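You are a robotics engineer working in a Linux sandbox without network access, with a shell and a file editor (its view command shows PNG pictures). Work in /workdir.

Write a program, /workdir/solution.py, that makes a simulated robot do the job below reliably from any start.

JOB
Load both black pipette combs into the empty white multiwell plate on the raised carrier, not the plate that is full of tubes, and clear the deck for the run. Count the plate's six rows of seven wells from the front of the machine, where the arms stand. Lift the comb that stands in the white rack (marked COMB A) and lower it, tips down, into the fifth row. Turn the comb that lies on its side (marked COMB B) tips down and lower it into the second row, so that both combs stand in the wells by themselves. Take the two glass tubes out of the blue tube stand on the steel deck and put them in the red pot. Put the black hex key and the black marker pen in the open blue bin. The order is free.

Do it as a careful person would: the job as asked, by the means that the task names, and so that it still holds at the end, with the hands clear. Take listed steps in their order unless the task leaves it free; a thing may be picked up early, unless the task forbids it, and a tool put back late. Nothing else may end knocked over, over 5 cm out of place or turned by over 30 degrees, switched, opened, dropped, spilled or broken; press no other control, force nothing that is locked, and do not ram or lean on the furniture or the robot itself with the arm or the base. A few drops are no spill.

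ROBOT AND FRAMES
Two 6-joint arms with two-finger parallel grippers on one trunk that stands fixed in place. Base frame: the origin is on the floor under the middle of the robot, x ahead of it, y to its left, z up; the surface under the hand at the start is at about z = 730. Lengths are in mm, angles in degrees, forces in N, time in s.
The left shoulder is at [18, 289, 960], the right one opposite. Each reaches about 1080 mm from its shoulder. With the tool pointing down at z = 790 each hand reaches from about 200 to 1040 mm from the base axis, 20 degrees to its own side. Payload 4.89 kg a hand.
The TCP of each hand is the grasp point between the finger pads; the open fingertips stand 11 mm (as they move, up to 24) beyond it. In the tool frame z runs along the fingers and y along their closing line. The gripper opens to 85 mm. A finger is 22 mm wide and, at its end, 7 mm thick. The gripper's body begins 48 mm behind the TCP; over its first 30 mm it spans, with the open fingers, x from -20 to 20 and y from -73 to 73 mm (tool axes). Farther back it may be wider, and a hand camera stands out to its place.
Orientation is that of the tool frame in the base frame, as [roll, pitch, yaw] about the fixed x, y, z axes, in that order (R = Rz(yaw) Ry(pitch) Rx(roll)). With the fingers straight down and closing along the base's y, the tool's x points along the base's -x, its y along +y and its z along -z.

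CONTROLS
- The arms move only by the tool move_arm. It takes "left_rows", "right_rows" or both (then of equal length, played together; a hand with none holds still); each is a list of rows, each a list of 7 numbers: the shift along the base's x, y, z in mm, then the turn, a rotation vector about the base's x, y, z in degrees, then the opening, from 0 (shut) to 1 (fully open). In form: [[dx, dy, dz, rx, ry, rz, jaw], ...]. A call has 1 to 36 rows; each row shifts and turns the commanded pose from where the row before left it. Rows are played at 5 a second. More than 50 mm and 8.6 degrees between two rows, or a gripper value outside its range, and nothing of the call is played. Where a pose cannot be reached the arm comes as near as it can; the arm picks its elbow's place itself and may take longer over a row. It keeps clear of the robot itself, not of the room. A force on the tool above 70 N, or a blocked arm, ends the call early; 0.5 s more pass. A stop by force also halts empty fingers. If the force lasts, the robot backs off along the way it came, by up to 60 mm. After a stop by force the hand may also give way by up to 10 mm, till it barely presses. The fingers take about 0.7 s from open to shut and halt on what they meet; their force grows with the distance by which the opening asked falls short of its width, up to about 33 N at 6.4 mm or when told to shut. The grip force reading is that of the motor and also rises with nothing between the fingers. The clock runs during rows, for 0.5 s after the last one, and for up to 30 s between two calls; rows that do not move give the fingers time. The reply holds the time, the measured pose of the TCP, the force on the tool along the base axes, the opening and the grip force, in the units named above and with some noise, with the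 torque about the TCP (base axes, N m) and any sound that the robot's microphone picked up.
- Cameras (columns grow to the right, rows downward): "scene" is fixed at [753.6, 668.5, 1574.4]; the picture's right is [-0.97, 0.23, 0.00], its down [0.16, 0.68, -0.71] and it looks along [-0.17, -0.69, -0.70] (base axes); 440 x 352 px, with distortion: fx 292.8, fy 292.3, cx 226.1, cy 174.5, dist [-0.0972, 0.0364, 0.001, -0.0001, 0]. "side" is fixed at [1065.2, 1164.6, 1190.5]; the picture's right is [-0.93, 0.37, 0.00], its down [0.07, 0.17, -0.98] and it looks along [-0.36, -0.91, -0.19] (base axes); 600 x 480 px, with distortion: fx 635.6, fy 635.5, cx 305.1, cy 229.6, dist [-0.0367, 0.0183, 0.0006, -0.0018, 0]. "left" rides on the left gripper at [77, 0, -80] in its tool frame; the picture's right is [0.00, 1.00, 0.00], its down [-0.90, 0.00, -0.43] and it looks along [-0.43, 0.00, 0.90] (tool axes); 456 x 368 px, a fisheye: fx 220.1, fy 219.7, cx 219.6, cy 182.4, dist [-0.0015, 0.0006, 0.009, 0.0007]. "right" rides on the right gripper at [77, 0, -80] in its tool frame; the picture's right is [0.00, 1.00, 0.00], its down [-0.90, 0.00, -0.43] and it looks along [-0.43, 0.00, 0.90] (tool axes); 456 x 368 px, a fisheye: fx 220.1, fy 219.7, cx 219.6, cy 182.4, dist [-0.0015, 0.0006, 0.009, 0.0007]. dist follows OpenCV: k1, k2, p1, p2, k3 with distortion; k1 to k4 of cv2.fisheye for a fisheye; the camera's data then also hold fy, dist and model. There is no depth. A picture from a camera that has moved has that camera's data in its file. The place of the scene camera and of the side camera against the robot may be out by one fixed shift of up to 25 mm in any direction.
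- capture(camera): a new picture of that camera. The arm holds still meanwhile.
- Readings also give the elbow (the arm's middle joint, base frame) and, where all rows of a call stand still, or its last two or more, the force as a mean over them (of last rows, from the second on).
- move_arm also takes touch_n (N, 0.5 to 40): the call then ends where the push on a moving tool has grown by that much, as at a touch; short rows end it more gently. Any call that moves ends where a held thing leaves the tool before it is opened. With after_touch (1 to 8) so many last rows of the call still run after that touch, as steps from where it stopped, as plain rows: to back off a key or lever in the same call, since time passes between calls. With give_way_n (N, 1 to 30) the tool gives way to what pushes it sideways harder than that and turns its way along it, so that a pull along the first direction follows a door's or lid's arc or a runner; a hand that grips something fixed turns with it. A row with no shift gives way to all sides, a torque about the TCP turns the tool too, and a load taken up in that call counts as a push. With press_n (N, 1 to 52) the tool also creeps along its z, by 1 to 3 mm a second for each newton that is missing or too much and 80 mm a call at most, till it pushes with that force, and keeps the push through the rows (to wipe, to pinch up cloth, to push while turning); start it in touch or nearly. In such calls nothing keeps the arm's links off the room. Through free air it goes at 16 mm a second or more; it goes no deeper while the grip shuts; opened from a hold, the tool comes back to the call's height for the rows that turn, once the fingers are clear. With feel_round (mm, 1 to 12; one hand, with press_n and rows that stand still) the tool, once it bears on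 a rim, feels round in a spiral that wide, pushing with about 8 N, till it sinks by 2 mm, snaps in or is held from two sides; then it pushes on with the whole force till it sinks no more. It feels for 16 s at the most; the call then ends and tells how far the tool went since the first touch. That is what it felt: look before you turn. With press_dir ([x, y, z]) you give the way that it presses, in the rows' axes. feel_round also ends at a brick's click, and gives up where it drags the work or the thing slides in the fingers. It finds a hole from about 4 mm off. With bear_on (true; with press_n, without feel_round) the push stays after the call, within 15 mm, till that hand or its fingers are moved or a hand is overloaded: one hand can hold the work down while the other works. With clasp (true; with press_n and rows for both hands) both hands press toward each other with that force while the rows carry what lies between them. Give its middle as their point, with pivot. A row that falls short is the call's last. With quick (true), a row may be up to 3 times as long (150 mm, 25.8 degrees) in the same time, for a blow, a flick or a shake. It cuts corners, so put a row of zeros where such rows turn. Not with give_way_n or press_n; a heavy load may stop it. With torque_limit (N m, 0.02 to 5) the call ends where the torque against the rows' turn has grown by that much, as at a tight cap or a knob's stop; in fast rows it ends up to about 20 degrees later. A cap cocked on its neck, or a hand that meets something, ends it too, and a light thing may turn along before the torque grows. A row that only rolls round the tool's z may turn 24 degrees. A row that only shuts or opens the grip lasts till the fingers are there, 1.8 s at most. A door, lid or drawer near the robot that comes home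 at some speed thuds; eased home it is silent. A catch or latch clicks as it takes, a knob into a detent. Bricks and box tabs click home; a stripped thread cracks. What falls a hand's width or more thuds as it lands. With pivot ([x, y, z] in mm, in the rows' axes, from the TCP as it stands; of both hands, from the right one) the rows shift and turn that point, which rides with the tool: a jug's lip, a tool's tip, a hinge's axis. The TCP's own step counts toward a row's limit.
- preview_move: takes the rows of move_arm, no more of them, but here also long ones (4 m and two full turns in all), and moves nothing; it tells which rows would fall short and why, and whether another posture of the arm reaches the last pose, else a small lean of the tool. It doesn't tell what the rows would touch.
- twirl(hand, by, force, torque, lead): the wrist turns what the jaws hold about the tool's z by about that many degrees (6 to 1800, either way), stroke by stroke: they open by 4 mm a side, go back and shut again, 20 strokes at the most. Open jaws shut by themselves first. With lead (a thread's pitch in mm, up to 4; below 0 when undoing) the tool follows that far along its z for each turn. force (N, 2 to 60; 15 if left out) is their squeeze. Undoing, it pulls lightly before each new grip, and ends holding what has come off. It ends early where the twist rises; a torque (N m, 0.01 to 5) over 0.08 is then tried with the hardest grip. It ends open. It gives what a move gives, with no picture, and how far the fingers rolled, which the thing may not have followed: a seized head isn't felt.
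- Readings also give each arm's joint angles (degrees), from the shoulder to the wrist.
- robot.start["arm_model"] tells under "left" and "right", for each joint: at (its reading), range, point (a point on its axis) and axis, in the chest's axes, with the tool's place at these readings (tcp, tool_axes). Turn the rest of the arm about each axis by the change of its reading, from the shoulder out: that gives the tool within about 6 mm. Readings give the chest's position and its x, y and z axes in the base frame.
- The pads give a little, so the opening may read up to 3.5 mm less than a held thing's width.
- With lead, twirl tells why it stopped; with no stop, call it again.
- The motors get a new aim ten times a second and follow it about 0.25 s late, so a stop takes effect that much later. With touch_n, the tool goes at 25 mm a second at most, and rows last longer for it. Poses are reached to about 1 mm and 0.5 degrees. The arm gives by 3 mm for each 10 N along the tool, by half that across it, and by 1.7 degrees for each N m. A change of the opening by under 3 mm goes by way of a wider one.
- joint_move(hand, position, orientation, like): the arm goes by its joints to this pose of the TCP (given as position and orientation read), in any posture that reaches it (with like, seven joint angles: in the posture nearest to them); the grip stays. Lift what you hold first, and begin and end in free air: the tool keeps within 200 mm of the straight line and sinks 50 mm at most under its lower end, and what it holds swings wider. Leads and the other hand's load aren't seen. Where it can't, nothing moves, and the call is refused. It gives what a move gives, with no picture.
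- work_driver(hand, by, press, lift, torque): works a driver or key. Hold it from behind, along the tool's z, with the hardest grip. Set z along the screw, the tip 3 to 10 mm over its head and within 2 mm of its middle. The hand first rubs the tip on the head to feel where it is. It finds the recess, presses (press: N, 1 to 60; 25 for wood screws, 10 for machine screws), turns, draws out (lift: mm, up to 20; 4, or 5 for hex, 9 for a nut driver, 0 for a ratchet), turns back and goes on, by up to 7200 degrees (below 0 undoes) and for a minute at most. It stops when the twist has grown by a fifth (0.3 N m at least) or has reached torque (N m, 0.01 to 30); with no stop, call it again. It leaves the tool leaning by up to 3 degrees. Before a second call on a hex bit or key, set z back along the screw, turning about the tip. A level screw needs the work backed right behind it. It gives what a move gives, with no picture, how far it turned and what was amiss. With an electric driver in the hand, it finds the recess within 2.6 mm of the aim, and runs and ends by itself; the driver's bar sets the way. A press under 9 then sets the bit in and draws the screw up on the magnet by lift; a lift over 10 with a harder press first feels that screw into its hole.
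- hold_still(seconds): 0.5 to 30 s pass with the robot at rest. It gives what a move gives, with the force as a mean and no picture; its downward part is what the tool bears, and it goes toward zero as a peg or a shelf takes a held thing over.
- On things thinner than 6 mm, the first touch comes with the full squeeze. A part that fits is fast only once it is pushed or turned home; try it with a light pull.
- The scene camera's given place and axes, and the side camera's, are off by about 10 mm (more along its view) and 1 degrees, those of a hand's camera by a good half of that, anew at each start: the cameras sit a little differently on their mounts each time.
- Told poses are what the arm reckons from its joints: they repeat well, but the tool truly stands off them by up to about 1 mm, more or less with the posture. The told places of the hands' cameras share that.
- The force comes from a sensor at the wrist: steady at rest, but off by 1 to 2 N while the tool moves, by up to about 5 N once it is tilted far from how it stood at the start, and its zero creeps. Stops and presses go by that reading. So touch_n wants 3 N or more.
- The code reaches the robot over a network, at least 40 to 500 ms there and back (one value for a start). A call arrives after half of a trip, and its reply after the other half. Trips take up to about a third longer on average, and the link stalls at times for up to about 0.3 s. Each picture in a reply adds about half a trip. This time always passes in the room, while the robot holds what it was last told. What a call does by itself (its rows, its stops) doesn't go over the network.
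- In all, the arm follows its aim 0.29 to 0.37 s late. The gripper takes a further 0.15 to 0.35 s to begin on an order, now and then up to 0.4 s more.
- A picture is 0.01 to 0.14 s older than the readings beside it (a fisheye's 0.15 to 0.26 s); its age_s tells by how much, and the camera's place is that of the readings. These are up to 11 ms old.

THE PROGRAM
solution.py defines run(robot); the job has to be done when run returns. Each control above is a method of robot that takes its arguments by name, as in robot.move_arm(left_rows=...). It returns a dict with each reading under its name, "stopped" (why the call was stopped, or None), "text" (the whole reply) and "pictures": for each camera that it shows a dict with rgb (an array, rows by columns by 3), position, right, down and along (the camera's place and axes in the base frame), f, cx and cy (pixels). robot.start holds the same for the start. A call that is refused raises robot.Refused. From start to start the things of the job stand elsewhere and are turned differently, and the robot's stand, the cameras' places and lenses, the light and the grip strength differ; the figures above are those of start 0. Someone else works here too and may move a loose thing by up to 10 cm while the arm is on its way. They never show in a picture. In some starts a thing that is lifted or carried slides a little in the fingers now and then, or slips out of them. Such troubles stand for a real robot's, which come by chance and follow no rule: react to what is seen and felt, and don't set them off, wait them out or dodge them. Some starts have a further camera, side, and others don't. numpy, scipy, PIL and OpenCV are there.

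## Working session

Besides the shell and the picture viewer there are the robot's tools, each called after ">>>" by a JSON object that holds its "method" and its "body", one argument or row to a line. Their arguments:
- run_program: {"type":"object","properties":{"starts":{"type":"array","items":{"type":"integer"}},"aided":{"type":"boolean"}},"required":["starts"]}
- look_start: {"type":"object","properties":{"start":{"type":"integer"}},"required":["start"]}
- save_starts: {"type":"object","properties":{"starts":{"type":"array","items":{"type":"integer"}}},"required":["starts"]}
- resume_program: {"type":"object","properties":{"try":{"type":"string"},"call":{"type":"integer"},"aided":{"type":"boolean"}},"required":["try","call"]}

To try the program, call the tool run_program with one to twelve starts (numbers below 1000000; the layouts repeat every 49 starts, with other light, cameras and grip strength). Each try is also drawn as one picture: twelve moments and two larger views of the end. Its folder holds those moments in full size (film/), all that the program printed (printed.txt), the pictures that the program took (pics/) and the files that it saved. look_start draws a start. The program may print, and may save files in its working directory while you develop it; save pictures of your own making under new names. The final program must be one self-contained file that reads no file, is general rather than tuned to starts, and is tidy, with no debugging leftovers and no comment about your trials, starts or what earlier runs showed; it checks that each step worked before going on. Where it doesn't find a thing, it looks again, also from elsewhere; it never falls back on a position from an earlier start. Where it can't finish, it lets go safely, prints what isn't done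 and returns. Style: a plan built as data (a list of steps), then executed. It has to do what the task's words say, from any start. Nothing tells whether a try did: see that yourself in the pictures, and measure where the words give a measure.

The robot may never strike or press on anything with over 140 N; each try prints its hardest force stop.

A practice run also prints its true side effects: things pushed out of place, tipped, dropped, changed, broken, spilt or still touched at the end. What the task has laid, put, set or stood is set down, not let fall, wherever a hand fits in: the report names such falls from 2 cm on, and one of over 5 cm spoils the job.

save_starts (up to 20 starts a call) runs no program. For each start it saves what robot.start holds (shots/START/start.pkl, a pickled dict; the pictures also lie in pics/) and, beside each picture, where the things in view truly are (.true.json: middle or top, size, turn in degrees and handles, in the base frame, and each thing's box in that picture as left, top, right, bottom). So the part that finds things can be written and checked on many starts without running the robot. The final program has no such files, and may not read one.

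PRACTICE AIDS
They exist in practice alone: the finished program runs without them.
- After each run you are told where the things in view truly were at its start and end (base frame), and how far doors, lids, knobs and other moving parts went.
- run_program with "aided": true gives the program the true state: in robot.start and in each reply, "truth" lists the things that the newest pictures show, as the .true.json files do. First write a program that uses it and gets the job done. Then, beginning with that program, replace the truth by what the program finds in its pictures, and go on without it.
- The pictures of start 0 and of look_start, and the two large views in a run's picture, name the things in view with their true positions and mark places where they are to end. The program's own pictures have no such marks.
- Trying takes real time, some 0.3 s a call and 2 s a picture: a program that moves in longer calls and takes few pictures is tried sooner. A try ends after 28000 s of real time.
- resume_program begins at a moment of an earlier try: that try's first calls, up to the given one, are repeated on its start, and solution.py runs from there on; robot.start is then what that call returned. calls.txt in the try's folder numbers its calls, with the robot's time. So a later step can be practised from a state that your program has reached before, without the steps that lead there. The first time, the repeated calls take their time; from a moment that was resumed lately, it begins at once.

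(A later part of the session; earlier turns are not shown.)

```bash
cd /workdir && cat src/p6_job*
```

```text
# ---------------------------------------------------------------- taking and putting

def backed(pose, distance):
    return pose @ shift(0, 0, -distance)


def lifted(pose, height):
    return shift(0, 0, height) @ pose


def roomiest(options, room, enough, what):
    """The first option with enough room, or else the one with the most."""
    best = (0.0, None)
    for option in options:
        best = max(best, (room(option), option), key=lambda pair: pair[0])
        if best[0] >= enough:
            break
    if best[1] is None:
        raise Failed(f"no room for the hand {what}")
    return best[1]


def resting(point, orientation, width):
    """The tool pose whose fingertips, shut on this width, come down to a point and no lower."""
    sag = 11 * abs(orientation[2, 0]) + (width / 2 + 7) * abs(orientation[2, 1])
    return backed(shift(point + sag * Z) @ orientation, fingertip(width))


def approach(cell, arm, name, plan, opening, look_again, away=backed):
    """Stand over a thing with a grasp for it that a last picture from there has borne out."""
    for _ in range(4):
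        before = cell.poses[name]
        grasp = plan(before)
        arm.opening = opening
        arm.travel(away(grasp, 100))
        if not look_again(arm.look()):
            raise Failed(f"the {name} is no longer there")
        distance, angle = apart(before, cell.poses[name])
        if distance < 8 and angle < 6:
            return cell.poses[name] @ inverse(before) @ grasp
    raise Failed(f"the {name} keeps moving")


def close_in(arm, grasp):
    """Go down to a grasp, ready to stop if something is in the way."""
    arm.line(shift(0.5 * (arm.pose - grasp)[:3, 3]) @ grasp, 20)
    if arm.feel(grasp, 7.0, 5.0):
        raise Failed("the fingers met something on the way")
    arm.trim(grasp)


def take(cell, arm, name, width, squeeze):
    """Shut the fingers on a thing, and make sure that it is between them."""
    arm.grip(width - squeeze)
    if not width - 4.0 < arm.gap < width + 3.0 or arm.gap < arm.opening + 0.8:
        raise Failed(f"the fingers missed the {name}")
    arm.held = Held(name, inverse(arm.pose) @ cell.poses[name], width, [arm.pose])
    cell.note(name, None)


def carry(arm, curve, speed):
    """Take the held thing off its place, and remember the way back to it."""
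    arm.held.way += [curve(part) for part in np.linspace(0, 1, 9)[1:]]
    arm.follow(curve, speed)


def lower(arm, goal, margin):
    """Lower the held thing until it rests on something; how far it stopped above the goal."""
    arm.line(lifted(goal, margin), 14)
    arm.feel(lifted(goal, -6), 3.5, 1.6)
    return arm.pose[2, 3] - goal[2, 3]


def let_go(cell, arm, spare, away):
    """Open the fingers by so much and draw the hand away; the thing is noted where it was let go."""
    name, pose, width = arm.held.name, arm.pose @ arm.held.pose, arm.held.width
    arm.held = None
    arm.grip(width + spare)
    cell.note(name, pose)
    arm.line(away(arm.pose), 20)


def recover(cell):
    """After a failed step: put back what is held, and get both hands clear."""
    for arm in (cell.left, cell.right):
        try:
            if arm.held:
                arm.line(lifted(arm.pose, arm.held.sunk), 14)
                *way, top = arm.held.way
                arm.travel(top)
                for pose in way[::-1]:
                    if arm.feel(pose, 5.0):
                        break
                let_go(cell, arm, 14, lambda pose: backed(pose, 100))
            elif arm.clearance(arm.joints) < 20 or arm.pose[2, 3] < DECK + 120:
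                arm.grip(max(arm.opening, arm.gap + 8))
                arm.line(backed(arm.pose, 90), 14)
        except Failed as trouble:
            print(f"{arm.side} arm: {trouble}")


# ---------------------------------------------------------------- pen and key into the bin

# Where each can be taken (point, direction of the bar there), its thickness, and the rolls it allows
HOLDS = {"pen": ([((x, 0, 0), X) for x in (3, 25, -20, 45, -45)], 17.0, (0, 14, -14)),
         "key": ([((14, 0, 0), X), ((45, 21, 0), Y), ((-15, 0, 0), X), ((-36, 0, 0), X)], 5.0, (0,))}


def place_in_bin(cell, arm, name, held, width):
    """(room, tool pose) that lays the thing on the bin's floor with the hand clear of the walls."""
    points, options = apply(held, THINGS[name].points), []
    lean = np.degrees(np.arctan(held[0, 2] / held[2, 2]))          # of the tool, when the thing is level
    for heading, tilt, x in itertools.product((180, 0), (0, -8, 8), range(-70, 71, 14)):
        orientation = pointing(heading, lean + tilt)
        spread = apply(orientation, points)
        goal = cell.poses["bin"] @ shift(x, 0, FLOOR - spread[:, 2].min()) @ orientation
        joints = arm.chain.solve(goal)
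        if joints is not None:
            room = arm.clearance(joints, width + 11, points, ("deck", "pen", "key"))
            beside = arm.clearance(joints, width + 11, points, ("deck", "bin", name))
            options.append((min(room, 4) + 0.1 * min(beside, 8) - 0.1 * abs(tilt) - 0.001 * abs(x), room, goal))
    for _, room, goal in sorted(options, key=lambda option: -option[0])[:8]:
        if arm.room([lifted(goal, 150), goal], gap=width, load=points, ignore=("deck", "pen", "key")) > room - 1:
            return room, goal
    return -np.inf, None


def flat_grasp(cell, arm, name, pose):
    """A grasp across a thing that lies on the deck, from which it can also be laid in the bin."""
    holds, width, rolls = HOLDS[name]
    options = []
    for (rank, (point, along)), flip, lean, roll in itertools.product(
            enumerate(holds), (0, 180), (0, 10, -10, 18, -18, 26, -26, 34, -34), rolls):
        orientation = pointing(bearing(pose[:3, :3] @ along) + flip, lean) @ turn(X, roll)
        tips = np.r_[apply(pose, point)[:2], DECK + 0.15 * width]
        options.append((abs(lean) + 12 * rank + 2 * abs(roll), resting(tips, orientation, width)))

    def room(grasp):
        here = arm.room([backed(grasp, 100), grasp], gap=width + 14, ignore=("deck", name))
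        return here if here <= 0 else min(here, 3 * place_in_bin(cell, arm, name, inverse(grasp) @ pose, width)[0])

    return roomiest([grasp for _, grasp in sorted(options, key=lambda option: option[0])],
                    room, 11, f"at the {name}")


def lies_in_bin(cell, arm, name):
    """Look into the bin for a thing."""
    def inside(points):
        return (np.abs(apply(inverse(cell.poses["bin"]), points)[:, :2]) < (112, 69)).all(1)

    for spin in (0, 70):
        view = cell.look_at(cell.use(arm), apply(cell.poses["bin"], (0, 0, FLOOR)), 300, spin)
        if view and cell.confirm("bin", view):
            score, pose = THINGS[name].spot(cell.covered(name, [view]), inside, FLOOR)
            if score > 0.8 * THINGS[name].least:
                cell.note(name, pose)
                return True
    return False


def stow(cell, name):
    """Take the pen or the key from the deck and lay it in the bin."""
    arm, width = cell.right, HOLDS[name][1]
    cell.locate(name, arm)
    grasp = approach(cell, arm, name, lambda pose: flat_grasp(cell, arm, name, pose), width + 14,
                     lambda view: cell.confirm(name, view))
    if width > 10:
        close_in(arm, grasp)
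    else:
        close_in(arm, lifted(grasp, 6))
        arm.feel(lifted(grasp, -5), 4.0, 1.0)
    take(cell, arm, name, width, 4.0)
    start = arm.pose
    carry(arm, lambda part: backed(start, 100 * part), 20)
    goal = over(cell, arm, "bin", lambda: place_in_bin(cell, arm, name, arm.held.pose, width)[1], 150)
    if lower(arm, goal, 14) > 25:
        raise Failed(f"the {name} caught on something above the bin's floor")
    let_go(cell, arm, 11, lambda pose: lifted(pose, 150))
    if not lies_in_bin(cell, arm, name):
        raise Failed(f"the {name} is not to be seen in the bin")


def over(cell, arm, vessel, plan, height):
    """Carry the held thing over its place in a vessel that a last picture from there has borne out."""
    for _ in range(4):
        before, goal = cell.poses[vessel], plan()
        if goal is None:
            raise Failed(f"no room for the hand in the {vessel}")
        arm.travel(lifted(goal, height))
        if not cell.confirm(vessel, arm.look()):
            cell.locate(vessel, arm)
        elif apart(before, cell.poses[vessel])[0] < 8 and apart(before, cell.poses[vessel])[1] < 6:
            goal = cell.poses[vessel] @ inverse(before) @ goal
            arm.trim(lifted(goal, height))
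            arm.check_grip()
            arm.held.sunk = height
            return goal
    raise Failed(f"the {vessel} keeps moving")


# ---------------------------------------------------------------- tubes into the pot

STAND_HOLES = [(0, 36.0 * k, 11) for k in range(-2, 3)]          # where a tube's tip rests


def fit_tube(cell, views, guess):
    """(score, pose) of a tube that stands in a hole near a guess."""
    pose = TUBE.shape.search(cell.covered("tube", views), guess, [0.7, 0.7, 1, 2.5, 2.5, 0], guess @ shift(0, 0, 25))
    return TUBE.shape.score(views, pose), pose


def tubes_in_stand(cell, arm):
    """The poses of the tubes that two pictures show in the stand."""
    stand = cell.locate("stand", arm)
    views = [arm.look_from(viewpoint(apply(stand, (0, 0, 70)), distance, pointing(heading, lean))
                           for lean in (12, 24) for distance in (200, 250)) for heading in (-35, 35)]
    fits = [fit_tube(cell, list(filter(None, views)), stand @ shift(hole)) for hole in STAND_HOLES]
    return [pose for score, pose in sorted(fits, key=lambda fit: -fit[0]) if score > TUBE.least]


def tube_grasp(arm, pose):
    options = [resting(apply(pose, (0, 0, 78)), pointing(heading, lean), 23)
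               for lean in (0, 10, 20) for heading in (0, 30, -30, 60, -60, 90, -90)]
    return roomiest(options, lambda grasp: arm.room([backed(grasp, 100), grasp], gap=44, ignore=("tube",)),
                    15, "at the tube")


def place_in_pot(cell, arm, side):
    """The tool pose that stands the tube on the pot's floor, leaning toward one side of it."""
    held = arm.held.pose
    options = [cell.poses["pot"] @ turn(Z, heading) @ shift(9 * side, 0, FLOOR) @ turn(Y, 7 * side)
               @ turn(Z, -bearing(-held[0, :3])) @ inverse(held) for heading in (0, 30, -30, 60, -60)]
    return roomiest(options, lambda goal: arm.room([lifted(goal, 110), goal], ignore=("deck", "pot", "tube")),
                    15, "at the pot")


def discard_tube(cell, left_over):
    """Move a tube from the stand to the pot, so that this many are left over."""
    arm = cell.right
    tubes = tubes_in_stand(cell, arm)
    if len(tubes) <= left_over:
        raise Failed("a tube is missing from the stand")

    def look_again(view):
        score, pose = fit_tube(cell, [view], cell.poses["tube"])
        if score > TUBE.least:
            cell.note("tube", pose)
        return score > 0.7 * TUBE.least

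    cell.note("tube", tubes[0])
    close_in(arm, approach(cell, arm, "tube", lambda pose: tube_grasp(arm, pose), 44, look_again))
    take(cell, arm, "tube", 23, 4.5)
    start = arm.pose
    carry(arm, lambda part: lifted(start, 100 * part), 12)
    goal = over(cell, arm, "pot", lambda: place_in_pot(cell, arm, 1 if left_over else -1), 110)
    if lower(arm, goal, 20) > 25:
        raise Failed("the tube caught on something above the pot's floor")
    let_go(cell, arm, 10, lambda pose: lifted(pose, 110))
    cell.note("tube", None)


# ---------------------------------------------------------------- combs into the plate

HOVER = WELL_TOP - WELL_BOTTOM + 22


def seat_pose(cell, arm, held, row, spare=15):
    """(room, frame of the comb) for the better way round to stand a held comb in a row."""
    points, options = apply(held, COMB.points), []
    for facing in (0, 180):
        seat = cell.row(row) @ turn(Z, facing)
        goal = seat @ inverse(held)
        above = arm.room([lifted(goal, HOVER + spare), lifted(goal, HOVER)], gap=25, load=points)
        down = arm.room([lifted(goal, HOVER), goal, backed(goal, 70)], gap=45, load=points[:0])
        options.append((min(above, down), seat))
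    return max(options, key=lambda option: option[0])


def take_standing(cell, name, row):
    """Draw a comb out of the holes it stands in; the arm that holds it."""
    def look_again(view):
        score, pose = cell.standing(name, [view], cell.poses[name])
        if score > COMB.least:
            cell.note(name, pose)
        return score > COMB.least

    def room(option):
        arm, grip = option
        grasp = cell.poses[name] @ grip
        here = arm.room([backed(grasp, 100), grasp, lifted(grasp, 130)], gap=55, ignore=(name,))
        return here if here <= 0 else min(here, seat_pose(cell, arm, inverse(grip), row, 45)[0])

    cell.use(cell.right)
    arm, grip = roomiest([(cell.right, shift(HANDLE_X, 0, 147) @ pointing(heading + facing, lean))
                          for lean in (45, 55, 35, 65) for heading in (30, 20, 40, 10) for facing in (0, 180)],
                         room, 15, f"at {name}")
    close_in(arm, approach(cell, arm, name, lambda pose: pose @ grip, 55, look_again))
    take(cell, arm, name, 25, 25)
    start, axis = arm.pose, (arm.pose @ arm.held.pose)[:3, 2]
    carry(arm, lambda part: shift(130 * part * axis) @ start, 12)
    return arm


def lying_grasp(pose, lean, roll=0):
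    """A grasp from above on the handle of a lying comb, leaning toward its end and rolled about it."""
    orientation = turn(pose[:3, 2], roll) @ pointing(bearing(pose[:3, 2]), lean)
    tips = apply(pose, (HANDLE_X, 0, 136 + 0.27 * abs(lean))) + 10 * orientation[:3, 2]
    return resting(np.r_[tips[:2], max(tips[2] - 5, DECK + 2)], orientation, 25)


def tipping(pose, grasp):
    """The tool's curve that tips a lying comb up, borne by the deck at first, and then lifts it."""
    held, middle = inverse(grasp) @ pose, apply(pose, (HANDLE_X, 0, 83))
    axis, angle = unit(np.cross(pose[:3, 2], Z)), angle_between(pose[:3, 2], Z)
    lowest = apply(pose, COMB.shape.corners)[:, 2].min()

    def curve(part):
        comb = shift(middle) @ turn(axis, angle * part) @ shift(-middle) @ pose
        rise = lowest - apply(comb, COMB.shape.corners)[:, 2].min() + 2 * part
        return lifted(comb, rise + 120 * max(0.0, (part - 0.55) / 0.45) ** 1.5) @ inverse(held)

    return curve


def tipping_room(arm, name, pose, slant):
    grasp = lying_grasp(pose, *slant)
    if arm.chain.solve(lifted(grasp, 100)) is None:
        return -np.inf
    way = [lifted(grasp, 100)] + [tipping(pose, grasp)(part) for part in np.linspace(0, 1, 7)]
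    return arm.room(way, gap=40, ignore=("deck", name))


def draw_closer(cell, arm, name, slant):
    """Slide a lying comb over the deck to where the arm can take it and tip it up."""
    pose, free = cell.poses[name], dict(gap=45, ignore=("deck", name))
    lean = roomiest((0, 8, 16, 22, 28, -10), lambda lean: arm.room(
        [backed(lying_grasp(pose, lean), 100), lying_grasp(pose, lean)], **free), 15, f"at {name}")
    grasp, middle = lying_grasp(pose, lean), apply(pose, COMB.middle)
    load = apply(inverse(grasp) @ pose, COMB.points)

    def room(there):
        if abs(bearing(there[:3, 2])) > 75 or tipping_room(arm, name, shift(12 * unit(middle - arm.chain.base) * (X + Y)) @ there, slant) < 15:
            return 0.0
        goal = lying_grasp(there, lean)
        return min(arm.room([grasp, goal], load=load, **free), arm.room([goal, backed(goal, 110)], **free))

    moves = sorted(itertools.product(range(-150, 151, 25), range(-150, 151, 25), range(-180, 180, 15)),
                   key=lambda move: np.hypot(1.3 * move[0], move[1]) + abs(move[2]))
    there = roomiest((shift(middle + (dx, dy, 0)) @ turn(Z, swing) @ shift(-middle) @ pose
                      for dx, dy, swing in moves), room, 8, f"to slide {name}")
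    close_in(arm, approach(cell, arm, name, lambda now: lying_grasp(now, lean), 45,
                           lambda view: cell.confirm(name, view)))
    take(cell, arm, name, 25, 25)
    start, goal = arm.pose, there @ inverse(arm.held.pose)
    carry(arm, lambda part: lifted(blend(start, goal, part), min(1.5, 12 * part, 12 - 12 * part)), 10)
    let_go(cell, arm, 20, lambda now: backed(now, 110))


def take_lying(cell, name, row):
    """Take a lying comb by its handle and turn it tips down; the arm that holds it."""
    arm = cell.left
    for _ in range(3):
        pose = cell.locate(name, arm)
        slant = roomiest([(lean, roll) for roll in (0, 6, -6, 11, -11) for lean in (-16, -20)],
                         lambda slant: seat_pose(cell, arm, inverse(lying_grasp(pose, *slant)) @ pose, row, 45)[0],
                         12, "over the plate")
        if tipping_room(arm, name, pose, slant) > 8:
            break
        draw_closer(cell, arm, name, slant)
    else:
        raise Failed(f"{name} could not be brought within reach")
    close_in(arm, approach(cell, arm, name, lambda now: lying_grasp(now, *slant), 40,
                           lambda view: cell.confirm(name, view), lifted))
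    take(cell, arm, name, 25, 25)
    carry(arm, tipping(arm.pose @ arm.held.pose, arm.pose), 12)
    return arm


def measure_held_comb(arm):
    """See how the comb sits in the fingers now."""
    view, tool, best = arm.look(), arm.pose, (0.0, None)
    guess = tool @ arm.held.pose
    about = tool.copy()
    about[:3, 0] = unit(np.cross(tool[:3, 1], guess[:3, 2]))
    about[:3, 2] = np.cross(about[:3, 0], tool[:3, 1])
    for widen in (0.5, 1.0, 2.0):
        pose = COMB.shape.search([view], guess, widen * np.array([3, 2, 4, 1.5, 5, 3]), about)
        best = max(best, (COMB.shape.score([view], pose), pose), key=lambda fit: fit[0])
    arm.check_grip()
    if best[0] < COMB.least:
        raise Failed(f"{arm.held.name} is not to be seen in the hand")
    arm.held.pose = inverse(tool) @ best[1]


def seat(cell, arm, row):
    """Lower the held comb into a row of wells until its tips rest on their bottoms."""
    measure_held_comb(arm)
    room, frame = seat_pose(cell, arm, arm.held.pose, row)
    if room <= 0:
        raise Failed("no room for the hand over the plate")
    arm.travel(lifted(frame, HOVER + 15) @ inverse(arm.held.pose))
    for dx, dy in ((0, 0), (0, 0), (2.5, 0), (-2.5, 0), (0, 2.5), (0, -2.5), (5, 0), (-5, 0)):
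        aim = shift(dx, dy, 0) @ frame
        for _ in range(3):
            measure_held_comb(arm)
            distance, angle = apart(arm.pose @ arm.held.pose, lifted(aim, HOVER))
            arm.line(lifted(aim, HOVER) @ inverse(arm.held.pose), 10, settle=2)
            if distance < 2 and angle < 1.5:
                break
        goal = aim @ inverse(arm.held.pose)
        arm.trim(lifted(goal, HOVER))
        arm.held.sunk = HOVER
        arm.feel(lifted(goal, -8), 6.0, 2.5)
        if arm.pose[2, 3] - goal[2, 3] < 6:
            return
        arm.line(lifted(goal, HOVER), 8, settle=2)
        arm.held.sunk = 0.0
    raise Failed("the tips do not go into the wells")


def stands_in_row(cell, arm, name, row):
    """Look whether a comb stands in its row, down to the bottom of the wells."""
    for spin in (0, 40):
        view = cell.look_at(cell.use(arm), apply(cell.row(row), (0, 0, 100)), 230, spin)
        if view:
            score, pose = cell.standing(name, [view], cell.poses[name])
            miss = np.abs(apply(inverse(cell.row(row)), pose[:3, 3]))
            if score > COMB.least and (miss < (8, 6, 6)).all() and angle_between(pose[:3, 2], Z) < 13:
                cell.note(name, pose)
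                return True
    return False


def load_comb(cell, name, row):
    """Take a comb, wherever it stands or lies, and stand it in its row."""
    pose = cell.poses.get(name)
    standing = pose is not None and angle_between(pose[:3, 2], Z) < 20
    arm = (take_standing if standing else take_lying)(cell, name, row)
    seat(cell, arm, row)
    let_go(cell, arm, 20, lambda pose: backed(pose, 70))
    if not stands_in_row(cell, arm, name, row):
        raise Failed(f"{name} is not seen standing in row {row}")


# ---------------------------------------------------------------- the plan

PLAN = [("find the empty plate", Cell.find_plate, ()),
        ("find the rack", Cell.find_rack, ()),
        ("survey the deck", Cell.survey, ()),
        ("first tube into the pot", discard_tube, (1,)),
        ("second tube into the pot", discard_tube, (0,)),
        ("hex key into the bin", stow, ("key",)),
        ("marker pen into the bin", stow, ("pen",)),
        ("comb A into the fifth row", load_comb, ("comb A", 5)),
        ("comb B into the second row", load_comb, ("comb B", 2))]


def run(robot):
    cell, undone = Cell(robot), []
    for title, action, arguments in PLAN:
        for _ in range(3):
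            try:
                action(cell, *arguments)
                print(f"done: {title}")
                break
            except (Failed, robot.Refused) as trouble:
                print(f"{title}: {trouble}")
                recover(cell)
        else:
            undone.append(title)
    for arm in (cell.left, cell.right):
        cell.park(arm)
    print("not done: " + "; ".join(undone) if undone else "the job is done")
```

```bash
cd /workdir && cat dev/spy.py dev/skip.py dev/tr.sh dev/resume.py dev/sub.py; cat mk.sh; for s in 1 2 4 6 7 8; do echo == $s; cat runs/013_start$s/printed.txt | head -30; done
```

```text
# ======================= development logging =======================
import pickle, time as _time, traceback as _tb, inspect as _insp
LOG, TRACE = [], []
def _where():
    skip = ('_where', 'capture', 'move_arm', '_play', 'follow', '<lambda>', '<listcomp>', '<genexpr>', 'run', '_run', 'spied', 'look', 'look_from')
    f, names = _insp.currentframe(), []
    while f is not None and f.f_code.co_name != '_run' and len(names) < 12:
        if f.f_code.co_name == 'run': break
        if f.f_code.co_name not in skip: names.append(f.f_code.co_name)
        f = f.f_back
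    return '/'.join(names[::-1])
def _r(v, n=1): return np.round(np.array(v, float), n).tolist()
def _p(pose): return f"{_r(pose[:3,3])} yaw{bearing(pose[:3,0]):.1f} z{_r(pose[:3,2],3)}"
class Spy:
    def __init__(s, robot):
        s.r, s.start, s.last, s.Refused, s.n, s.truth, s.cell = robot, robot.start, robot.start, robot.Refused, 0, robot.start.get('truth'), None
    def move_arm(s, **k):
        side = 'left' if 'left_rows' in k else 'right'
        s.n += 1
        s.last = o = s.r.move_arm(**k)
        TRACE.append(f"{s.n} t{o['time']:.0f} {side[0]} {_where()} n{len(k[side+'_rows'])} -> {_r(o[side+'_position'])} F{_r(o[side+'_contact_force'])} T{_r(o[side+'_wrist_torque'],2)} gap{o[side+'_finger_gap']} g{o[side+'_grasp_force']}" + (f" STOP {o['stopped'][:70]}" if o['stopped'] else '') + ''.join(f" {key}={o[key]}" for key in o if 'sound' in key or 'hear' in key))
        return o
    def hold_still(s, **k):
        s.n += 1
        s.last = o = s.r.hold_still(**k)
        TRACE.append(f"{s.n} t{o['time']:.0f} hold {_where()} L{_r(o['left_contact_force'])} R{_r(o['right_contact_force'])}")
        return o
    def capture(s, camera):
        s.n += 1
        o = s.r.capture(camera=camera)
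        s.truth = o.get('truth')
        c = s.cell
        LOG.append(dict(cam=camera, pic=o['pictures'][camera], state={k: v for k, v in s.last.items() if k not in ('pictures', 'arm_model', 'truth')},
                        truth=o.get('truth'), tag=_where(), call=s.n, poses=dict(c.poses), plate=c.plate, rack=c.rack,
                        mounts=dict(left=c.left.mount, right=c.right.mount), held={a.side: (a.held.name, a.held.pose.copy()) for a in (c.left, c.right) if a.held}))
        TRACE.append(f"{s.n} PIC{len(LOG)-1} {camera} {_where()}")
        return o
_TRUE = {'comb A': 'pipette comb', 'comb B': 'pipette comb', 'tube': 'glass tube', 'pot': 'reject pot', 'bin': 'parts bin', 'pen': 'marker pen', 'key': 'hex key'}
_MID = {'comb A': (10, 0, 80.5), 'comb B': (10, 0, 80.5), 'tube': (0, 0, 46), 'pot': (0, 0, 43), 'bin': (0, 0, 62.5), 'pen': (0, 0, 9), 'key': (0, 15.5, 2.5)}
def _err(name, pose):
    T = [t for t in (SPY.truth or []) if t['name'] == _TRUE.get(name)]
    if not T or pose is None: return ''
    c = apply(pose, _MID[name]); t = min(T, key=lambda t: np.linalg.norm(c - t['centre']))
    s = f" ERR{_r(c - t['centre'])} tyaw{t['yaw']} tilt{t['tilt']}/{angle_between(pose[:3,2],Z):.1f}"
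    if name.startswith('comb'): s += f" dyaw{(bearing(pose[:3,1])-t['yaw']+90)%180-90:.1f} H{_r(apply(pose,(HANDLE_X,0,140))-t['handles'][0])}"
    return s
def _wrap(owner, name, show):
    plain = owner[name] if isinstance(owner, dict) else getattr(owner, name)
    def spied(*a, **k):
        t = _time.process_time(); out = plain(*a, **k)
        TRACE.append(f"      {name}: {show(out, *a)} cpu{_time.process_time()-t:.1f}"); return out
    if isinstance(owner, dict): owner[name] = spied
    else: setattr(owner, name, spied)
_name = lambda th: [n for n in THINGS if THINGS[n] is th][0]
_wrap(Cell, 'note', lambda o, c, n, p: f"{n} {None if p is None else _p(p)}{_err(n, p)}")
_wrap(Thing, 'spot', lambda o, th, *a: f"{_name(th)} {o[0]:.2f}")
_wrap(Cell, 'standing', lambda o, c, n, *a: f"{n} {o[0]:.2f} {_p(o[1])}{_err(n, o[1])}")
_wrap(Grid, 'calibrate', lambda o, *a: f"{_p(o[0])} {_r(o[1],2)}")
_wrap(globals(), 'fit_tube', lambda o, *a: f"{o[0]:.2f}{_err('tube', o[1])}")
_wrap(globals(), 'measure_held_comb', lambda o, a, *r: f"{_p(a.pose @ a.held.pose)}{_err(a.held.name, a.pose @ a.held.pose)}")
_score = Shape.score
def _scored(sh, views, pose):
    v = _score(sh, views, pose)
    if 'spot' not in _where() and 'fit_tube' not in _where(): TRACE.append(f"        score {v:.2f}")
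    return v
Shape.score = _scored
_print = print
def print(*a):
    TRACE.append('## ' + ' '.join(map(str, a)))
    if not str(a[0]).startswith('done:'): _print(f"[{SPY.n}]", *a)
_init = Cell.__init__
def _cellinit(c, robot): _init(c, robot); robot.cell = c
Cell.__init__ = _cellinit
_run = run
def run(robot):
    global SPY
    SPY = Spy(robot)
    try: _run(SPY)
    except Exception: _print(_tb.format_exc()[-900:])
    finally:
        pickle.dump(dict(log=LOG, start={k: v for k, v in robot.start.items()}), open('log.pkl', 'wb'))
        open('trace.txt', 'w').write('\n'.join(TRACE) + '\n')

def _plain_run(robot):
    cell = Cell(robot)
    for title, action, arguments in PLAN:
        for _ in range(2):
            try:
                action(cell, *arguments); print(f"done: {title}"); break
            except Slipped as trouble:
                arm = min((cell.left, cell.right), key=lambda a: a.gap - a.opening if a.opening < 25 else 99)
                print(title, 'SLIP', _r(arm.pose[:3, 3], 0), robot.last['stopped'], robot.last.get('heard'))
                robot.hold_still(seconds=1.5); arm.look()
                o = robot.r.capture(camera='scene')
                key = 'comb' if 'comb' in title else 'tube' if 'tube' in title else 'key' if 'key' in title else 'pen'
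                print([(t['centre'], t['yaw'], t['tilt']) for t in o['truth'] + (SPY.truth or []) if key in t['name'] and not (key == 'tube' and t['centre'][2] > 940)])
                recover(cell); break
            except (Failed, robot.Refused) as trouble:
                print(f"{title}: {trouble}"); recover(cell)
_run = _plain_run
#!/bin/bash
# tr.sh RUN FROM TO : trace between call numbers
awk -v a=$2 -v b=$3 '/^[0-9]+ /{n=$1} n>=a && n<=b' /workdir/runs/$1/trace.txt | sed 's/load_comb\///; s/stopped in row/row/; s/ cpu0\.0//; s/(right hand)//; s/(left hand)//; s/the force on the tool changed by as.*/touch/; s/z\[-\?0\.0, -\?0\.0, 1\.0\]//; s/, / /g' | cut -c1-${4:-190}
"""python3 dev/resume.py RUN PIC body.py : builds solution.py that rebuilds the cell as at that picture and runs body(cell)"""
import sys,pickle,base64,subprocess,glob,numpy as np
run,k,body=sys.argv[1],int(sys.argv[2]),sys.argv[3]
d=pickle.load(open(f'/workdir/runs/{run}/log.pkl','rb')); e=d['log'][k]
def plain(x):
    if isinstance(x,np.ndarray): return x.tolist()
    if isinstance(x,dict): return {k:plain(v) for k,v in x.items()}
    if isinstance(x,(list,tuple)): return [plain(v) for v in x]
    if isinstance(x,np.generic): return x.item()
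    return x
S=plain(dict(start={k:v for k,v in d['start'].items() if k in('arm_model','chest position')},state={k:v for k,v in e['state'].items() if k!='text'},**{k:e[k] for k in('poses','plate','rack','mounts','held')}))
src=''.join(open(f).read() for f in sorted(glob.glob('/workdir/src/p[0-9]_*.py')))
src+=f'''
_S={S!r}
def run(robot):
    robot.start={{**_S['start'],**_S['state'],**robot.start}}; robot.last=robot.start
    cell=Cell(robot); A=np.array
    cell.plate,cell.rack=A(_S['plate']),A(_S['rack'])
    for k in('unseen deck','unseen machine'): cell.obstacles.pop(k,None)
    cell.obstacles.update({{n:[Obstacle(cell.plate,*b) for b in bs] for n,bs in MACHINE.items()}}); cell.obstacles['rack']=[Obstacle(cell.rack,*RACK)]
    for n,p in _S['poses'].items(): cell.note(n,None if p is None else A(p))
    for a in(cell.left,cell.right):
        a.mount=A(_S['mounts'][a.side]); a.opening=min(a.gap,85.)
        if a.side in _S['held']:
            n,p=_S['held'][a.side]; a.held=Held(n,A(p),a.gap,[a.pose,a.pose]); a.opening=0.0 if n!='tube' else 18.5
    body(cell)
'''+open(body).read()+open('/workdir/dev/spy.py').read()
open('/workdir/solution.py','w').write(src); print('call',e['call'])
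def sub(p,*pairs):
    p='/workdir/src/'+p; s=open(p).read()
    for a,b in zip(pairs[::2],pairs[1::2]):
        assert s.count(a)==1,(p,a,s.count(a)); s=s.replace(a,b)
    open(p,'w').write(s)
def between(p,a,b,new):
    p='/workdir/src/'+p; s=open(p).read(); i=s.index(a); j=s.index(b,i+1) if b else len(s)
    open(p,'w').write(s[:i]+new+s[j:])
#!/bin/bash
cd /workdir; cat src/p[0-9]_*.py "$@" > solution.py; python3 -m py_compile solution.py && wc -l solution.py
== 1
[97] hex key into the bin SLIP [538.0, -100.0, 871.0] stopped in row 9 (right hand): the held thing left the tool; the commanded pose is now the measured one thud
[99] [([373.0, -115.0, 732.0], 137.0, 0), ([373.0, -115.0, 732.0], 137.0, 0)]
[159] comb B into the second row SLIP [807.0, 134.0, 994.0] None thud
[161] [([894.0, -184.0, 1043.0], -90.0, 7), ([904.0, 208.0, 751.0], -55.0, 90), ([894.0, -184.0, 1043.0], -90.0, 7), ([904.0, 208.0, 751.0], -55.0, 90)]
== 2
[103] hex key into the bin SLIP [348.0, 183.0, 884.0] stopped in row 5 (right hand): the held thing left the tool; the commanded pose is now the measured one thud
[105] [([319.0, 147.0, 736.0], -43.0, 0), ([319.0, 147.0, 736.0], -43.0, 0)]
== 4
[95] hex key into the bin: the fingers missed the key
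[106] hex key into the bin SLIP [573.0, -127.0, 854.0] stopped in row 8 (right hand): the held thing left the tool; the commanded pose is now the measured one thud
[108] [([712.0, -100.0, 732.0], -76.0, 0), ([712.0, -100.0, 732.0], -76.0, 0)]
== 6
== 7
[97] hex key into the bin: the fingers missed the key
[109] hex key into the bin: the fingers missed the key
[136] comb A into the fifth row SLIP [570.0, 340.0, 955.0] stopped in row 10 (right hand): the held thing left the tool; the commanded pose is now the measured one None
[138] [([550.0, 340.0, 815.0], -90.0, 5), ([815.0, 91.0, 751.0], -82.0, 90), ([550.0, 340.0, 815.0], -90.0, 5), ([815.0, 91.0, 751.0], -82.0, 90)]
== 8
```

```bash
cd /workdir && cat dev/lib.py; head -c 2500 runs/013_start1/trace.txt; ls runs/013_start1
```

```text
import pickle, glob, sys, os, time
import numpy as np, cv2
np.set_printoptions(suppress=True, precision=2, linewidth=170)
for _f in sorted(glob.glob('/workdir/src/p[0-9]_*.py')):
    exec(compile(open(_f).read(), _f, 'exec'))
def toolpose(state, side):
    p=shift(state[f'{side}_position']); p[:3,:3]=Rotation.from_euler('xyz',state[f'{side}_orientation'],degrees=True).as_matrix(); return p
def loadlog(run):
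    d=pickle.load(open(f'/workdir/runs/{run}/log.pkl','rb'))
    if isinstance(d,dict): return d['log'],d.get('start')
    return d,None
def mkview(e,mount=None):
    s=e['state']; c=e['cam']
    return View(e['pic'],np.zeros(6) if mount is None else np.array(mount,float),toolpose(s,c),s[f'{c}_finger_gap'])
def montage(ims,out,cols=3):
    h=max(i.shape[0] for i in ims);w=max(i.shape[1] for i in ims)
    M=np.zeros(((len(ims)+cols-1)//cols*h,cols*w,3),np.uint8)
    for k,i in enumerate(ims):
        r,c=divmod(k,cols)
        if i.ndim==2: i=np.dstack([i]*3)
        M[r*h:r*h+i.shape[0],c*w:c*w+i.shape[1]]=i
    cv2.imwrite(out,M[:,:,::-1])
def big(view,sc=2):
    return cv2.resize(view.rgb.astype(np.uint8),None,fx=sc,fy=sc,interpolation=cv2.INTER_CUBIC)
def dots(im,px,sc=2,col=(255,0,0),r=1):
    for p in np.reshape(px,(-1,2)):
        if np.isfinite(p).all() and np.abs(p).max()<2000: cv2.circle(im,(int(((p[0]+.5)*sc-.5)*8),int(((p[1]+.5)*sc-.5)*8)),int(r*8),col,-1,cv2.LINE_AA,3)
    return im
COL={(0,-1):(255,60,60),(0,1):(60,160,255),(0,0):(0,255,0),(1,1):(255,255,0),(2,1):(255,255,0),(3,1):(255,200,0)}
def overlay(view,shape,pose,sc=3,thin=.5,crop=True,im=None,r=.8,margin=20):
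    im=big(view,sc) if im is None else im
    rows=shape.edges(view,pose,4*thin)[0]; px=view.project(apply(pose,rows[:,:3]))
    for p,q in zip(px,rows): dots(im,p,sc,COL[(int(q[6]),int(q[7]))],r)
    if crop and len(px):
        a=np.maximum(px.min(0)-margin,0).astype(int)*sc; b=(px.max(0)+margin).astype(int)*sc
        im=im[a[1]:b[1],a[0]:b[0]]
    return im
def oldviews(run,M):
    log,_=loadlog(run); out=[]
    for e in log:
        if 'cam' not in e or e['cam'] not in M: out.append(None); continue
        if 'pic' not in e: e['pic']=e['pictures'][e['cam']]
        v=mkview(e,M[e['cam']]); v.tag=e['tag']; v.truth=e['truth']; out.append(v)
    return out
M0={'right':[3.59,5.83,16.66,-0.09,0.36,0.06],'left':[5.98,3.26,8.49,0.28,0.6,0.26]}
def ortho(v,P,ar,br,sc=5,step=10):
    a=np.arange(ar[0],ar[1],1/sc); b=np.arange(br[0],br[1],1/sc)
    A,B=np.meshgrid(a,b); im=cv2.remap(v.rgb,v.project(apply(P,np.dstack([A,B,A*0]))).astype(np.float32),None,cv2.INTER_CUBIC).clip(0,255).astype(np.uint8)
    ov=im.copy()
    for x in range(int(np.ceil(ar[0]/step))*step,int(ar[1]),step):
        c=int(round((x-ar[0])*sc)); cv2.line(ov,(c,0),(c,9999),(0,255,0),1)
        for i in (im,ov): cv2.putText(i,str(x),(c-8,10),0,.35,(255,255,0),1)
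    for y in range(int(np.ceil(br[0]/step))*step,int(br[1]),step):
        c=int(round((y-br[0])*sc)); cv2.line(ov,(0,c),(9999,c),(0,255,0),1)
        for i in (im,ov): cv2.putText(i,str(y),(0,c+4),0,.35,(255,255,0),1)
    return cv2.addWeighted(im,.8,ov,.2,0)
def closeness(S,views,pose,sig=.8):
    t=0;n=0
    for v in views:
        rows=S.edges(v,pose)[0]; m,w=S._misses(v,pose,rows,2.5)
        t+=(w*np.exp(-.5*(m/sig)**2)).sum(); n+=rows[:,8].sum()
    return t/max(n,1)
def tune(make,P,groups,steps=(1.5,.7,.3),only=None,sig=.8):
    """groups: list of [views,pose,spread,pivot]"""
    def cost(P):
        S=make(**P); return sum(closeness(S,g[0],g[1],sig)*len(g[0]) for g in groups)/sum(len(g[0]) for g in groups)
    for st in steps:
        S=make(**P)
        for g in groups: g[1]=S.refine(g[0],g[1],g[2],g[1]@shift(g[3]))
        best=cost(P)
        for k in (only or P):
            for d in (st,-st):
                moved_=False
                while True:
                    Q=dict(P); Q[k]=round(P[k]+d,2); c=cost(Q)
                    if c>best+1e-5: best,P,moved_=c,Q,True
                    else: break
                if moved_: break
        print(st,round(best,3),flush=True)
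    print(P); return P
def views_of(run,M=None):
    log,_=loadlog(run); M=M or log[-1]['mounts']; out=[]
    for e in log:
        v=mkview(e,M[e['cam']]); v.tag=e['tag']; v.truth=e['truth']; v.e=e; out.append(v)
    return out
def truths(v,name): return [t for t in (v.truth or []) if t['name']==name]
def save(im,name='tmp/a.png'): cv2.imwrite('/workdir/'+name,im[:,:,::-1])
def recal(run):
    V=views_of(run); M={}; G={}
    for g,k,s in((WELLS,'find_plate/_cal','right'),(RACK_HOLES,'find_rack/_cal','left')):
        G[s],M[s]=g.calibrate([v for v in V if v.tag.startswith(k)])
    V=views_of(run,M); return V,M,G
def comb_true(t):
    return shift(t['centre'])@turn(Z,t['yaw']+90)@turn(Y,t['tilt'])@shift(-10,0,-80.5)
1 t4 l _plain_run/find_plate/use/park/travel n16 -> [320.3, 599.8, 1180.3] F[-0.2, -0.5, 0.6] T[0.07, -0.03, 0.0] gap85.2 g0.0
2 t10 r _plain_run/find_plate/_calibrate/travel n22 -> [810.5, -239.1, 1188.2] F[0.5, -0.3, 0.2] T[0.06, 0.03, 0.02] gap85.2 g0.1
3 PIC0 right _plain_run/find_plate/_calibrate
4 t12 r _plain_run/find_plate/_calibrate/travel n6 -> [806.8, -236.7, 1129.6] F[0.4, -0.4, 0.2] T[0.08, 0.02, 0.04] gap85.2 g0.1
5 PIC1 right _plain_run/find_plate/_calibrate
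6 t15 r _plain_run/find_plate/_calibrate/travel n7 -> [813.4, -257.5, 1146.1] F[0.0, -0.1, 0.0] T[0.07, -0.04, 0.0] gap85.2 g0.1
7 PIC2 right _plain_run/find_plate/_calibrate
8 t19 r _plain_run/find_plate/_calibrate/travel n13 -> [887.8, -229.8, 1146.1] F[0.0, -0.1, -0.2] T[0.05, -0.08, 0.01] gap85.2 g0.0
9 PIC3 right _plain_run/find_plate/_calibrate
10 t27 r _plain_run/find_plate/_calibrate/travel n35 -> [792.2, -171.2, 1116.3] F[0.3, 0.0, -0.3] T[0.0, -0.03, -0.03] gap85.2 g0.1
11 PIC4 right _plain_run/find_plate/_calibrate
12 t31 r _plain_run/find_plate/_calibrate/travel n12 -> [853.9, -102.5, 1145.5] F[0.2, -0.6, -0.2] T[0.11, -0.07, 0.03] gap85.2 g0.0
13 PIC5 right _plain_run/find_plate/_calibrate
14 t34 r _plain_run/find_plate/_calibrate/travel n10 -> [790.0, -128.4, 1130.1] F[0.4, -0.2, -0.1] T[0.04, 0.01, 0.02] gap85.2 g0.1
15 PIC6 right _plain_run/find_plate/_calibrate
16 t43 r _plain_run/find_plate/_calibrate/travel n36 -> [761.9, -166.1, 1127.4] F[-0.5, 0.7, 0.1] T[-0.1, -0.06, -0.04] gap85.2 g0.1
17 t45 r _plain_run/find_plate/_calibrate/travel n8 -> [759.1, -171.2, 1132.4] F[-0.3, 0.7, 0.2] T[-0.1, -0.04, -0.04] gap85.2 g0.1
18 PIC7 right _plain_run/find_plate/_calibrate
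      calibrate: [831.3, -183.3, 987.6] yaw0.0 z[0.0, 0.0, 1.0] [3.6, -0.07, 5.69, -0.5, -0.22, -0.14] cpu0.4
## done: find the empty plate
19 t51 r _plain_run/find_rack/use/park/travel n23 -> [320.2, -600.0, 1181.2] F[0.4, 0.3, 0.0] T[-0.04, 0.04, -0.01] gap85.2 g0.0
20 t57 l _plain_run/find_rack/_calibrate/travel n22 -> [738.1, 340.4, 1055.4] F[-0.5, 0.5, -0.3] T[-0.06, -0.05, 0.01] gap85.2 g0.0
21 PIC8 left _plain_run/find_rack/_calibrate
22 t62 l _plain_run/find_rack/_calibrate/travel n18 -> [683.3, 312.8, 994.6] F[0.0, -0.1, 0.4] T[0.02, 0.05, 0.0] gap85.2 g0.1
23 PIC9 left _plain_run/find_rack/_calibrate
24 t70 l _plain_run/find_rack/_calibrate/travel n36 -> [624.0, 328.6, 991.3] F[-0.2, -0.5, -0.2] T[0.09, -0.04, 0.0] gap85.2 g0.1
25 t72 l _plain_run/find_rack/_calibrate/travel n6 -> [619.8, 329.2, 99calls.txt
film
film.png
log.pkl
pics
printed.txt
solution.py
trace.txt
```

```bash
cd /workdir && for r in 013_start1 013_start2 013_start4 013_start6 013_start7 013_start8; do echo == $r; awk '/second tube into the pot/{f=1} /marker pen|hex key into the bin/{if(f&&/done|SLIP/)exit} f' runs/$r/trace.txt | grep -E 'note: key|close_in/feel|stow/feel|take/grip|carry|over/travel|trim' | sed 's/_plain_run\/stow\///; s/, / /g; s/stopped in row/row/; s/the force on the tool changed by as.*/touch/' | cut -c1-150; done
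```

```text
== 013_start1
      note: key [551.6 -144.0 730.0] yaw-151.2 z[0.0 0.0 1.0] ERR[1.0 -0.6 0.5] tyaw-151.0 tilt0/0.0 cpu0.0
      note: key [551.3 -144.5 730.0] yaw-151.2 z[0.0 0.0 1.0] ERR[0.7 -1.0 0.5] tyaw-151.0 tilt0/0.0 cpu0.0
93 t268 r close_in/feel n10 -> [539.6 -151.0 759.9] F[0.1 0.1 0.3] T[-0.03 0.01 -0.01] gap19.2 g0.1
94 t271 r feel n11 -> [538.3 -151.3 754.4] F[0.3 0.6 1.0] T[-0.03 0.02 -0.01] gap19.2 g0.2 STOP row 10 (right hand): touch
95 t273 r take/grip n3 -> [538.3 -151.4 754.4] F[0.2 0.1 0.4] T[-0.02 0.02 0.0] gap6.4 g39.5
      note: key None cpu0.0
96 t275 r carry n8 -> [537.7 -150.7 853.8] F[0.3 0.1 -0.6] T[-0.01 0.05 -0.02] gap6.4 g39.3
97 t279 r over/travel n36 -> [538.3 -100.2 871.0] F[0.2 0.3 0.4] T[-0.05 0.03 0.0] gap0.0 g30.9 STOP row 9 (right hand): the held thing left the tool;
== 013_start2
      note: key [447.4 -74.5 730.0] yaw1.3 z[-0.0 0.0 1.0] ERR[0.0 -0.0 0.5] tyaw1.0 tilt0/0.0 cpu0.0
      note: key [447.8 -74.7 730.0] yaw1.4 z[-0.0 0.0 1.0] ERR[0.4 -0.2 0.5] tyaw1.0 tilt0/0.0 cpu0.0
94 t265 r close_in/feel n10 -> [462.1 -74.0 760.3] F[-0.3 -0.3 0.0] T[0.03 -0.06 0.0] gap19.2 g0.1
95 t268 r feel n11 -> [461.8 -74.2 754.3] F[-0.3 0.0 0.3] T[-0.02 -0.05 0.0] gap19.2 g0.5 STOP row 10 (right hand): touch
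96 t270 r take/grip n3 -> [461.9 -74.2 754.4] F[-0.3 -0.1 0.4] T[0.03 -0.09 0.02] gap6.5 g36.1
      note: key None cpu0.0
97 t272 r carry n8 -> [461.1 -74.6 854.0] F[-0.4 -0.1 -0.8] T[0.0 -0.05 -0.02] gap6.5 g36.1
98 t281 r over/travel n34 -> [343.4 178.5 980.1] F[-0.6 0.0 -1.2] T[0.0 -0.1 0.0] gap6.5 g36.3
99 t283 r over/travel n7 -> [343.8 178.1 909.1] F[0.0 0.2 -0.1] T[-0.04 -0.02 0.0] gap6.5 g36.1
101 t285 r over/trim n4 -> [348.6 183.6 910.1] F[-0.5 -0.2 -0.9] T[0.02 -0.07 -0.02] gap6.5 g36.1
102 t287 r over/trim n4 -> [348.4 183.6 908.6] F[-0.3 0.0 -0.9] T[-0.01 -0.05 -0.01] gap6.5 g36.8
== 013_start4
      note: key [568.2 -113.4 730.0] yaw-92.0 z[0.0 0.0 1.0] ERR[-0.3 1.1 0.5] tyaw-92.0 tilt0/0.0 cpu0.0
      note: key [568.4 -113.7 730.0] yaw-92.3 z[0.0 -0.0 1.0] ERR[-0.1 0.7 0.5] tyaw-92.0 tilt0/0.0 cpu0.0
93 t256 r close_in/feel n10 -> [567.6 -127.4 761.3] F[0.1 -0.2 -0.8] T[0.01 0.02 -0.01] gap19.2 g0.1
94 t259 r feel n12 -> [567.7 -127.1 754.3] F[-0.5 -0.6 0.2] T[0.09 -0.04 0.0] gap19.2 g0.0 STOP row 10 (right hand): touch
95 t261 r take/grip n3 -> [567.8 -127.1 758.5] F[-2.8 -1.4 9.9] T[0.14 0.01 -0.02] gap0.0 g28.1
      note: key [573.6 -113.5 730.0] yaw-92.9 z[0.0 -0.0 1.0] ERR[0.1 0.7 0.5] tyaw-93.0 tilt0/0.0 cpu0.0
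      note: key [573.7 -113.6 730.0] yaw-93.1 z[0.0 -0.0 1.0] ERR[0.2 0.5 0.5] tyaw-93.0 tilt0/0.0 cpu0.0
103 t282 r close_in/feel n10 -> [572.9 -127.3 760.3] F[-0.3 -0.5 0.0] T[0.06 -0.03 -0.01] gap18.9 g0.0
104 t284 r feel n11 -> [572.8 -127.3 753.9] F[-0.2 0.0 0.9] T[0.01 -0.06 0.01] gap18.9 g0.1 STOP row 10 (right hand): touch
105 t286 r take/grip n3 -> [572.8 -127.3 754.1] F[-0.6 0.6 0.3] T[-0.09 -0.05 -0.01] gap6.4 g36.6
      note: key None cpu0.0
106 t289 r carry n8 -> [572.6 -127.3 854.4] F[-0.8 -0.5 -0.7] T[0.07 -0.1 -0.02] gap0.0 g30.6 STOP row 8 (right hand): the held thing left the tool; t
== 013_start6
      note: key [589.3 -3.0 730.0] yaw30.8 z[-0.0 -0.0 1.0] ERR[-1.6 -0.7 0.5] tyaw31.0 tilt0/0.0 cpu0.0
      note: key [588.9 -2.6 730.0] yaw31.0 z[-0.0 -0.0 1.0] ERR[-2.1 -0.3 0.5] tyaw31.0 tilt0/0.0 cpu0.0
94 t248 r close_in/feel n10 -> [594.6 0.0 763.7] F[-0.6 -0.5 0.4] T[0.0 -0.07 0.02] gap19.1 g0.0
95 t251 r feel n12 -> [594.4 1.1 756.3] F[-0.2 -0.9 1.2] T[0.08 -0.04 0.05] gap19.1 g0.0 STOP row 11 (right hand): touch
96 t252 r take/grip n3 -> [594.4 1.1 756.4] F[-0.3 -0.9 0.7] T[0.05 -0.01 0.04] gap5.9 g33.0
      note: key None cpu0.0
97 t255 r carry n8 -> [568.0 -14.7 851.3] F[-0.5 -0.7 -0.8] T[0.06 -0.09 0.01] gap5.9 g33.3
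98 t257 r over/travel n5 -> [568.3 -15.5 921.2] F[-0.4 -0.8 -0.3] T[0.06 -0.06 0.01] gap5.9 g32.6
99 t263 r over/travel n26 -> [306.7 192.0 981.9] F[-0.1 -0.2 -0.2] T[0.03 0.01 -0.01] gap5.9 g32.6
100 t265 r over/travel n7 -> [306.6 191.6 911.6] F[-0.2 0.0 0.5] T[0.01 -0.03 0.0] gap5.9 g32.9
102 t268 r over/travel n5 -> [316.2 192.9 912.0] F[-0.1 -0.5 0.8] T[0.07 -0.04 -0.01] gap5.9 g33.3
      note: key [321.4 194.7 733.8] yaw-170.7 z[-0.001 -0.004 1.0] ERR[-1.1 0.4 -151.7] tyaw-171.0 tilt0/0.2 cpu0.0
      note: key [321.2 193.6 735.0] yaw-171.3 z[-0.0 0.0 1.0] ERR[-0.5 -1.7 1.5] tyaw-171.0 tilt0/0.0 cpu0.0
== 013_start7
      note: key [562.7 -87.2 730.0] yaw41.8 z[-0.0 -0.0 1.0] ERR[-0.6 -0.6 0.5] tyaw42.0 tilt0/0.0 cpu0.0
      note: key [562.5 -87.5 730.0] yaw42.0 z[-0.0 0.0 1.0] ERR[-0.9 -1.0 0.5] tyaw42.0 tilt0/0.0 cpu0.0
94 t253 r close_in/feel n10 -> [570.0 -80.9 761.9] F[0.0 -0.1 0.2] T[0.02 -0.02 0.02] gap19.2 g0.1
95 t255 r close_in/trim n4 -> [570.2 -80.8 762.5] F[0.0 0.0 -0.2] T[0.02 -0.01 -0.01] gap19.2 g0.0
96 t258 r feel n12 -> [569.8 -80.7 755.8] F[-0.5 0.2 0.6] T[-0.01 -0.07 0.0] gap19.2 g0.0 STOP row 10 (right hand): touch
97 t260 r take/grip n3 -> [570.0 -80.6 759.9] F[-1.4 -0.3 9.2] T[-0.02 0.06 0.01] gap0.0 g27.5
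      note: key [562.9 -87.8 730.0] yaw42.3 z[-0.0 0.0 1.0] ERR[-0.5 -0.4 0.5] tyaw42.0 tilt0/0.0 cpu0.0
      note: key [563.5 -87.4 730.0] yaw42.3 z[-0.0 -0.0 1.0] ERR[0.0 0.0 0.5] tyaw42.0 tilt0/0.0 cpu0.0
107 t278 r close_in/feel n10 -> [571.1 -80.8 761.5] F[-0.6 0.0 0.0] T[0.01 -0.07 0.01] gap18.8 g0.1
108 t281 r feel n11 -> [571.4 -81.0 755.5] F[-0.1 -0.1 0.7] T[0.03 0.0 0.02] gap18.8 g0.1 STOP row 9 (right hand): touch
109 t283 r take/grip n3 -> [571.6 -80.7 759.7] F[-2.3 -0.5 8.8] T[-0.01 -0.01 -0.02] gap0.0 g27.7
117 t301 r close_in/feel n11 -> [323.4 -163.9 756.0] F[-0.6 -0.5 -0.3] T[0.08 -0.09 0.02] gap30.8 g0.1
118 t303 r take/grip n3 -> [323.4 -163.8 755.9] F[-0.7 0.1 -0.1] T[-0.02 -0.07 0.0] gap16.4 g14.3
119 t305 r carry n7 -> [322.9 -163.5 855.6] F[-0.8 0.1 -1.1] T[0.01 -0.11 -0.01] gap16.4 g14.1
120 t310 r over/travel n14 -> [346.7 112.7 981.2] F[-0.6 -0.5 -1.3] T[0.07 -0.08 -0.01] gap16.4 g14.7
121 t312 r over/travel n7 -> [347.1 113.4 910.9] F[-0.3 0.4 -0.1] T[-0.05 -0.04 0.0] gap16.4 g14.8
123 t314 r over/trim n4 -> [347.0 113.4 910.9] F[-0.5 -0.2 -0.3] T[0.02 -0.07 0.0] gap16.4 g14.5
== 013_start8
      note: key [666.0 -149.7 730.0] yaw107.5 z[-0.0 -0.0 1.0] ERR[-0.8 -1.4 0.5] tyaw107.0 tilt0/0.0 cpu0.0
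      note: key [666.4 -149.6 730.0] yaw107.2 z[-0.0 -0.0 1.0] ERR[-0.4 -1.2 0.5] tyaw107.0 tilt0/0.0 cpu0.0
96 t284 r close_in/feel n10 -> [659.4 -126.9 763.1] F[0.8 0.8 0.2] T[-0.05 0.11 -0.08] gap19.2 g0.1
97 t287 r feel n12 -> [659.7 -125.9 756.1] F[1.0 0.3 1.0] T[0.01 0.13 -0.08] gap19.2 g0.2 STOP row 11 (right hand): touch
98 t289 r take/grip n3 -> [659.8 -125.9 756.3] F[1.2 0.5 0.6] T[0.0 0.12 -0.09] gap6.5 g21.8
      note: key None cpu0.0
99 t292 r carry n8 -> [646.7 -84.5 846.2] F[1.3 0.0 -1.5] T[-0.03 0.11 -0.09] gap6.5 g21.7
100 t300 r over/travel n32 -> [414.5 76.6 1061.2] F[1.0 0.0 -1.3] T[0.05 0.21 0.03] gap6.5 g21.8
101 t303 r over/travel n10 -> [414.5 75.0 911.1] F[0.6 0.3 -0.4] T[-0.06 0.11 0.04] gap6.5 g22.0
103 t305 r over/trim n4 -> [415.4 74.3 911.9] F[1.1 0.2 -1.2] T[-0.02 0.21 0.05] gap6.5 g21.8
      note: key [402.5 94.8 733.9] yaw-55.8 z[-0.0 0.006 1.0] ERR[1.3 0.5 -150.7] tyaw-56.0 tilt0/0.4 cpu0.0
      note: key [402.5 93.2 735.0] yaw-55.0 z[0.0 -0.0 1.0] ERR[0.2 0.1 1.5] tyaw-56.0 tilt0/0.0 cpu0.0
```

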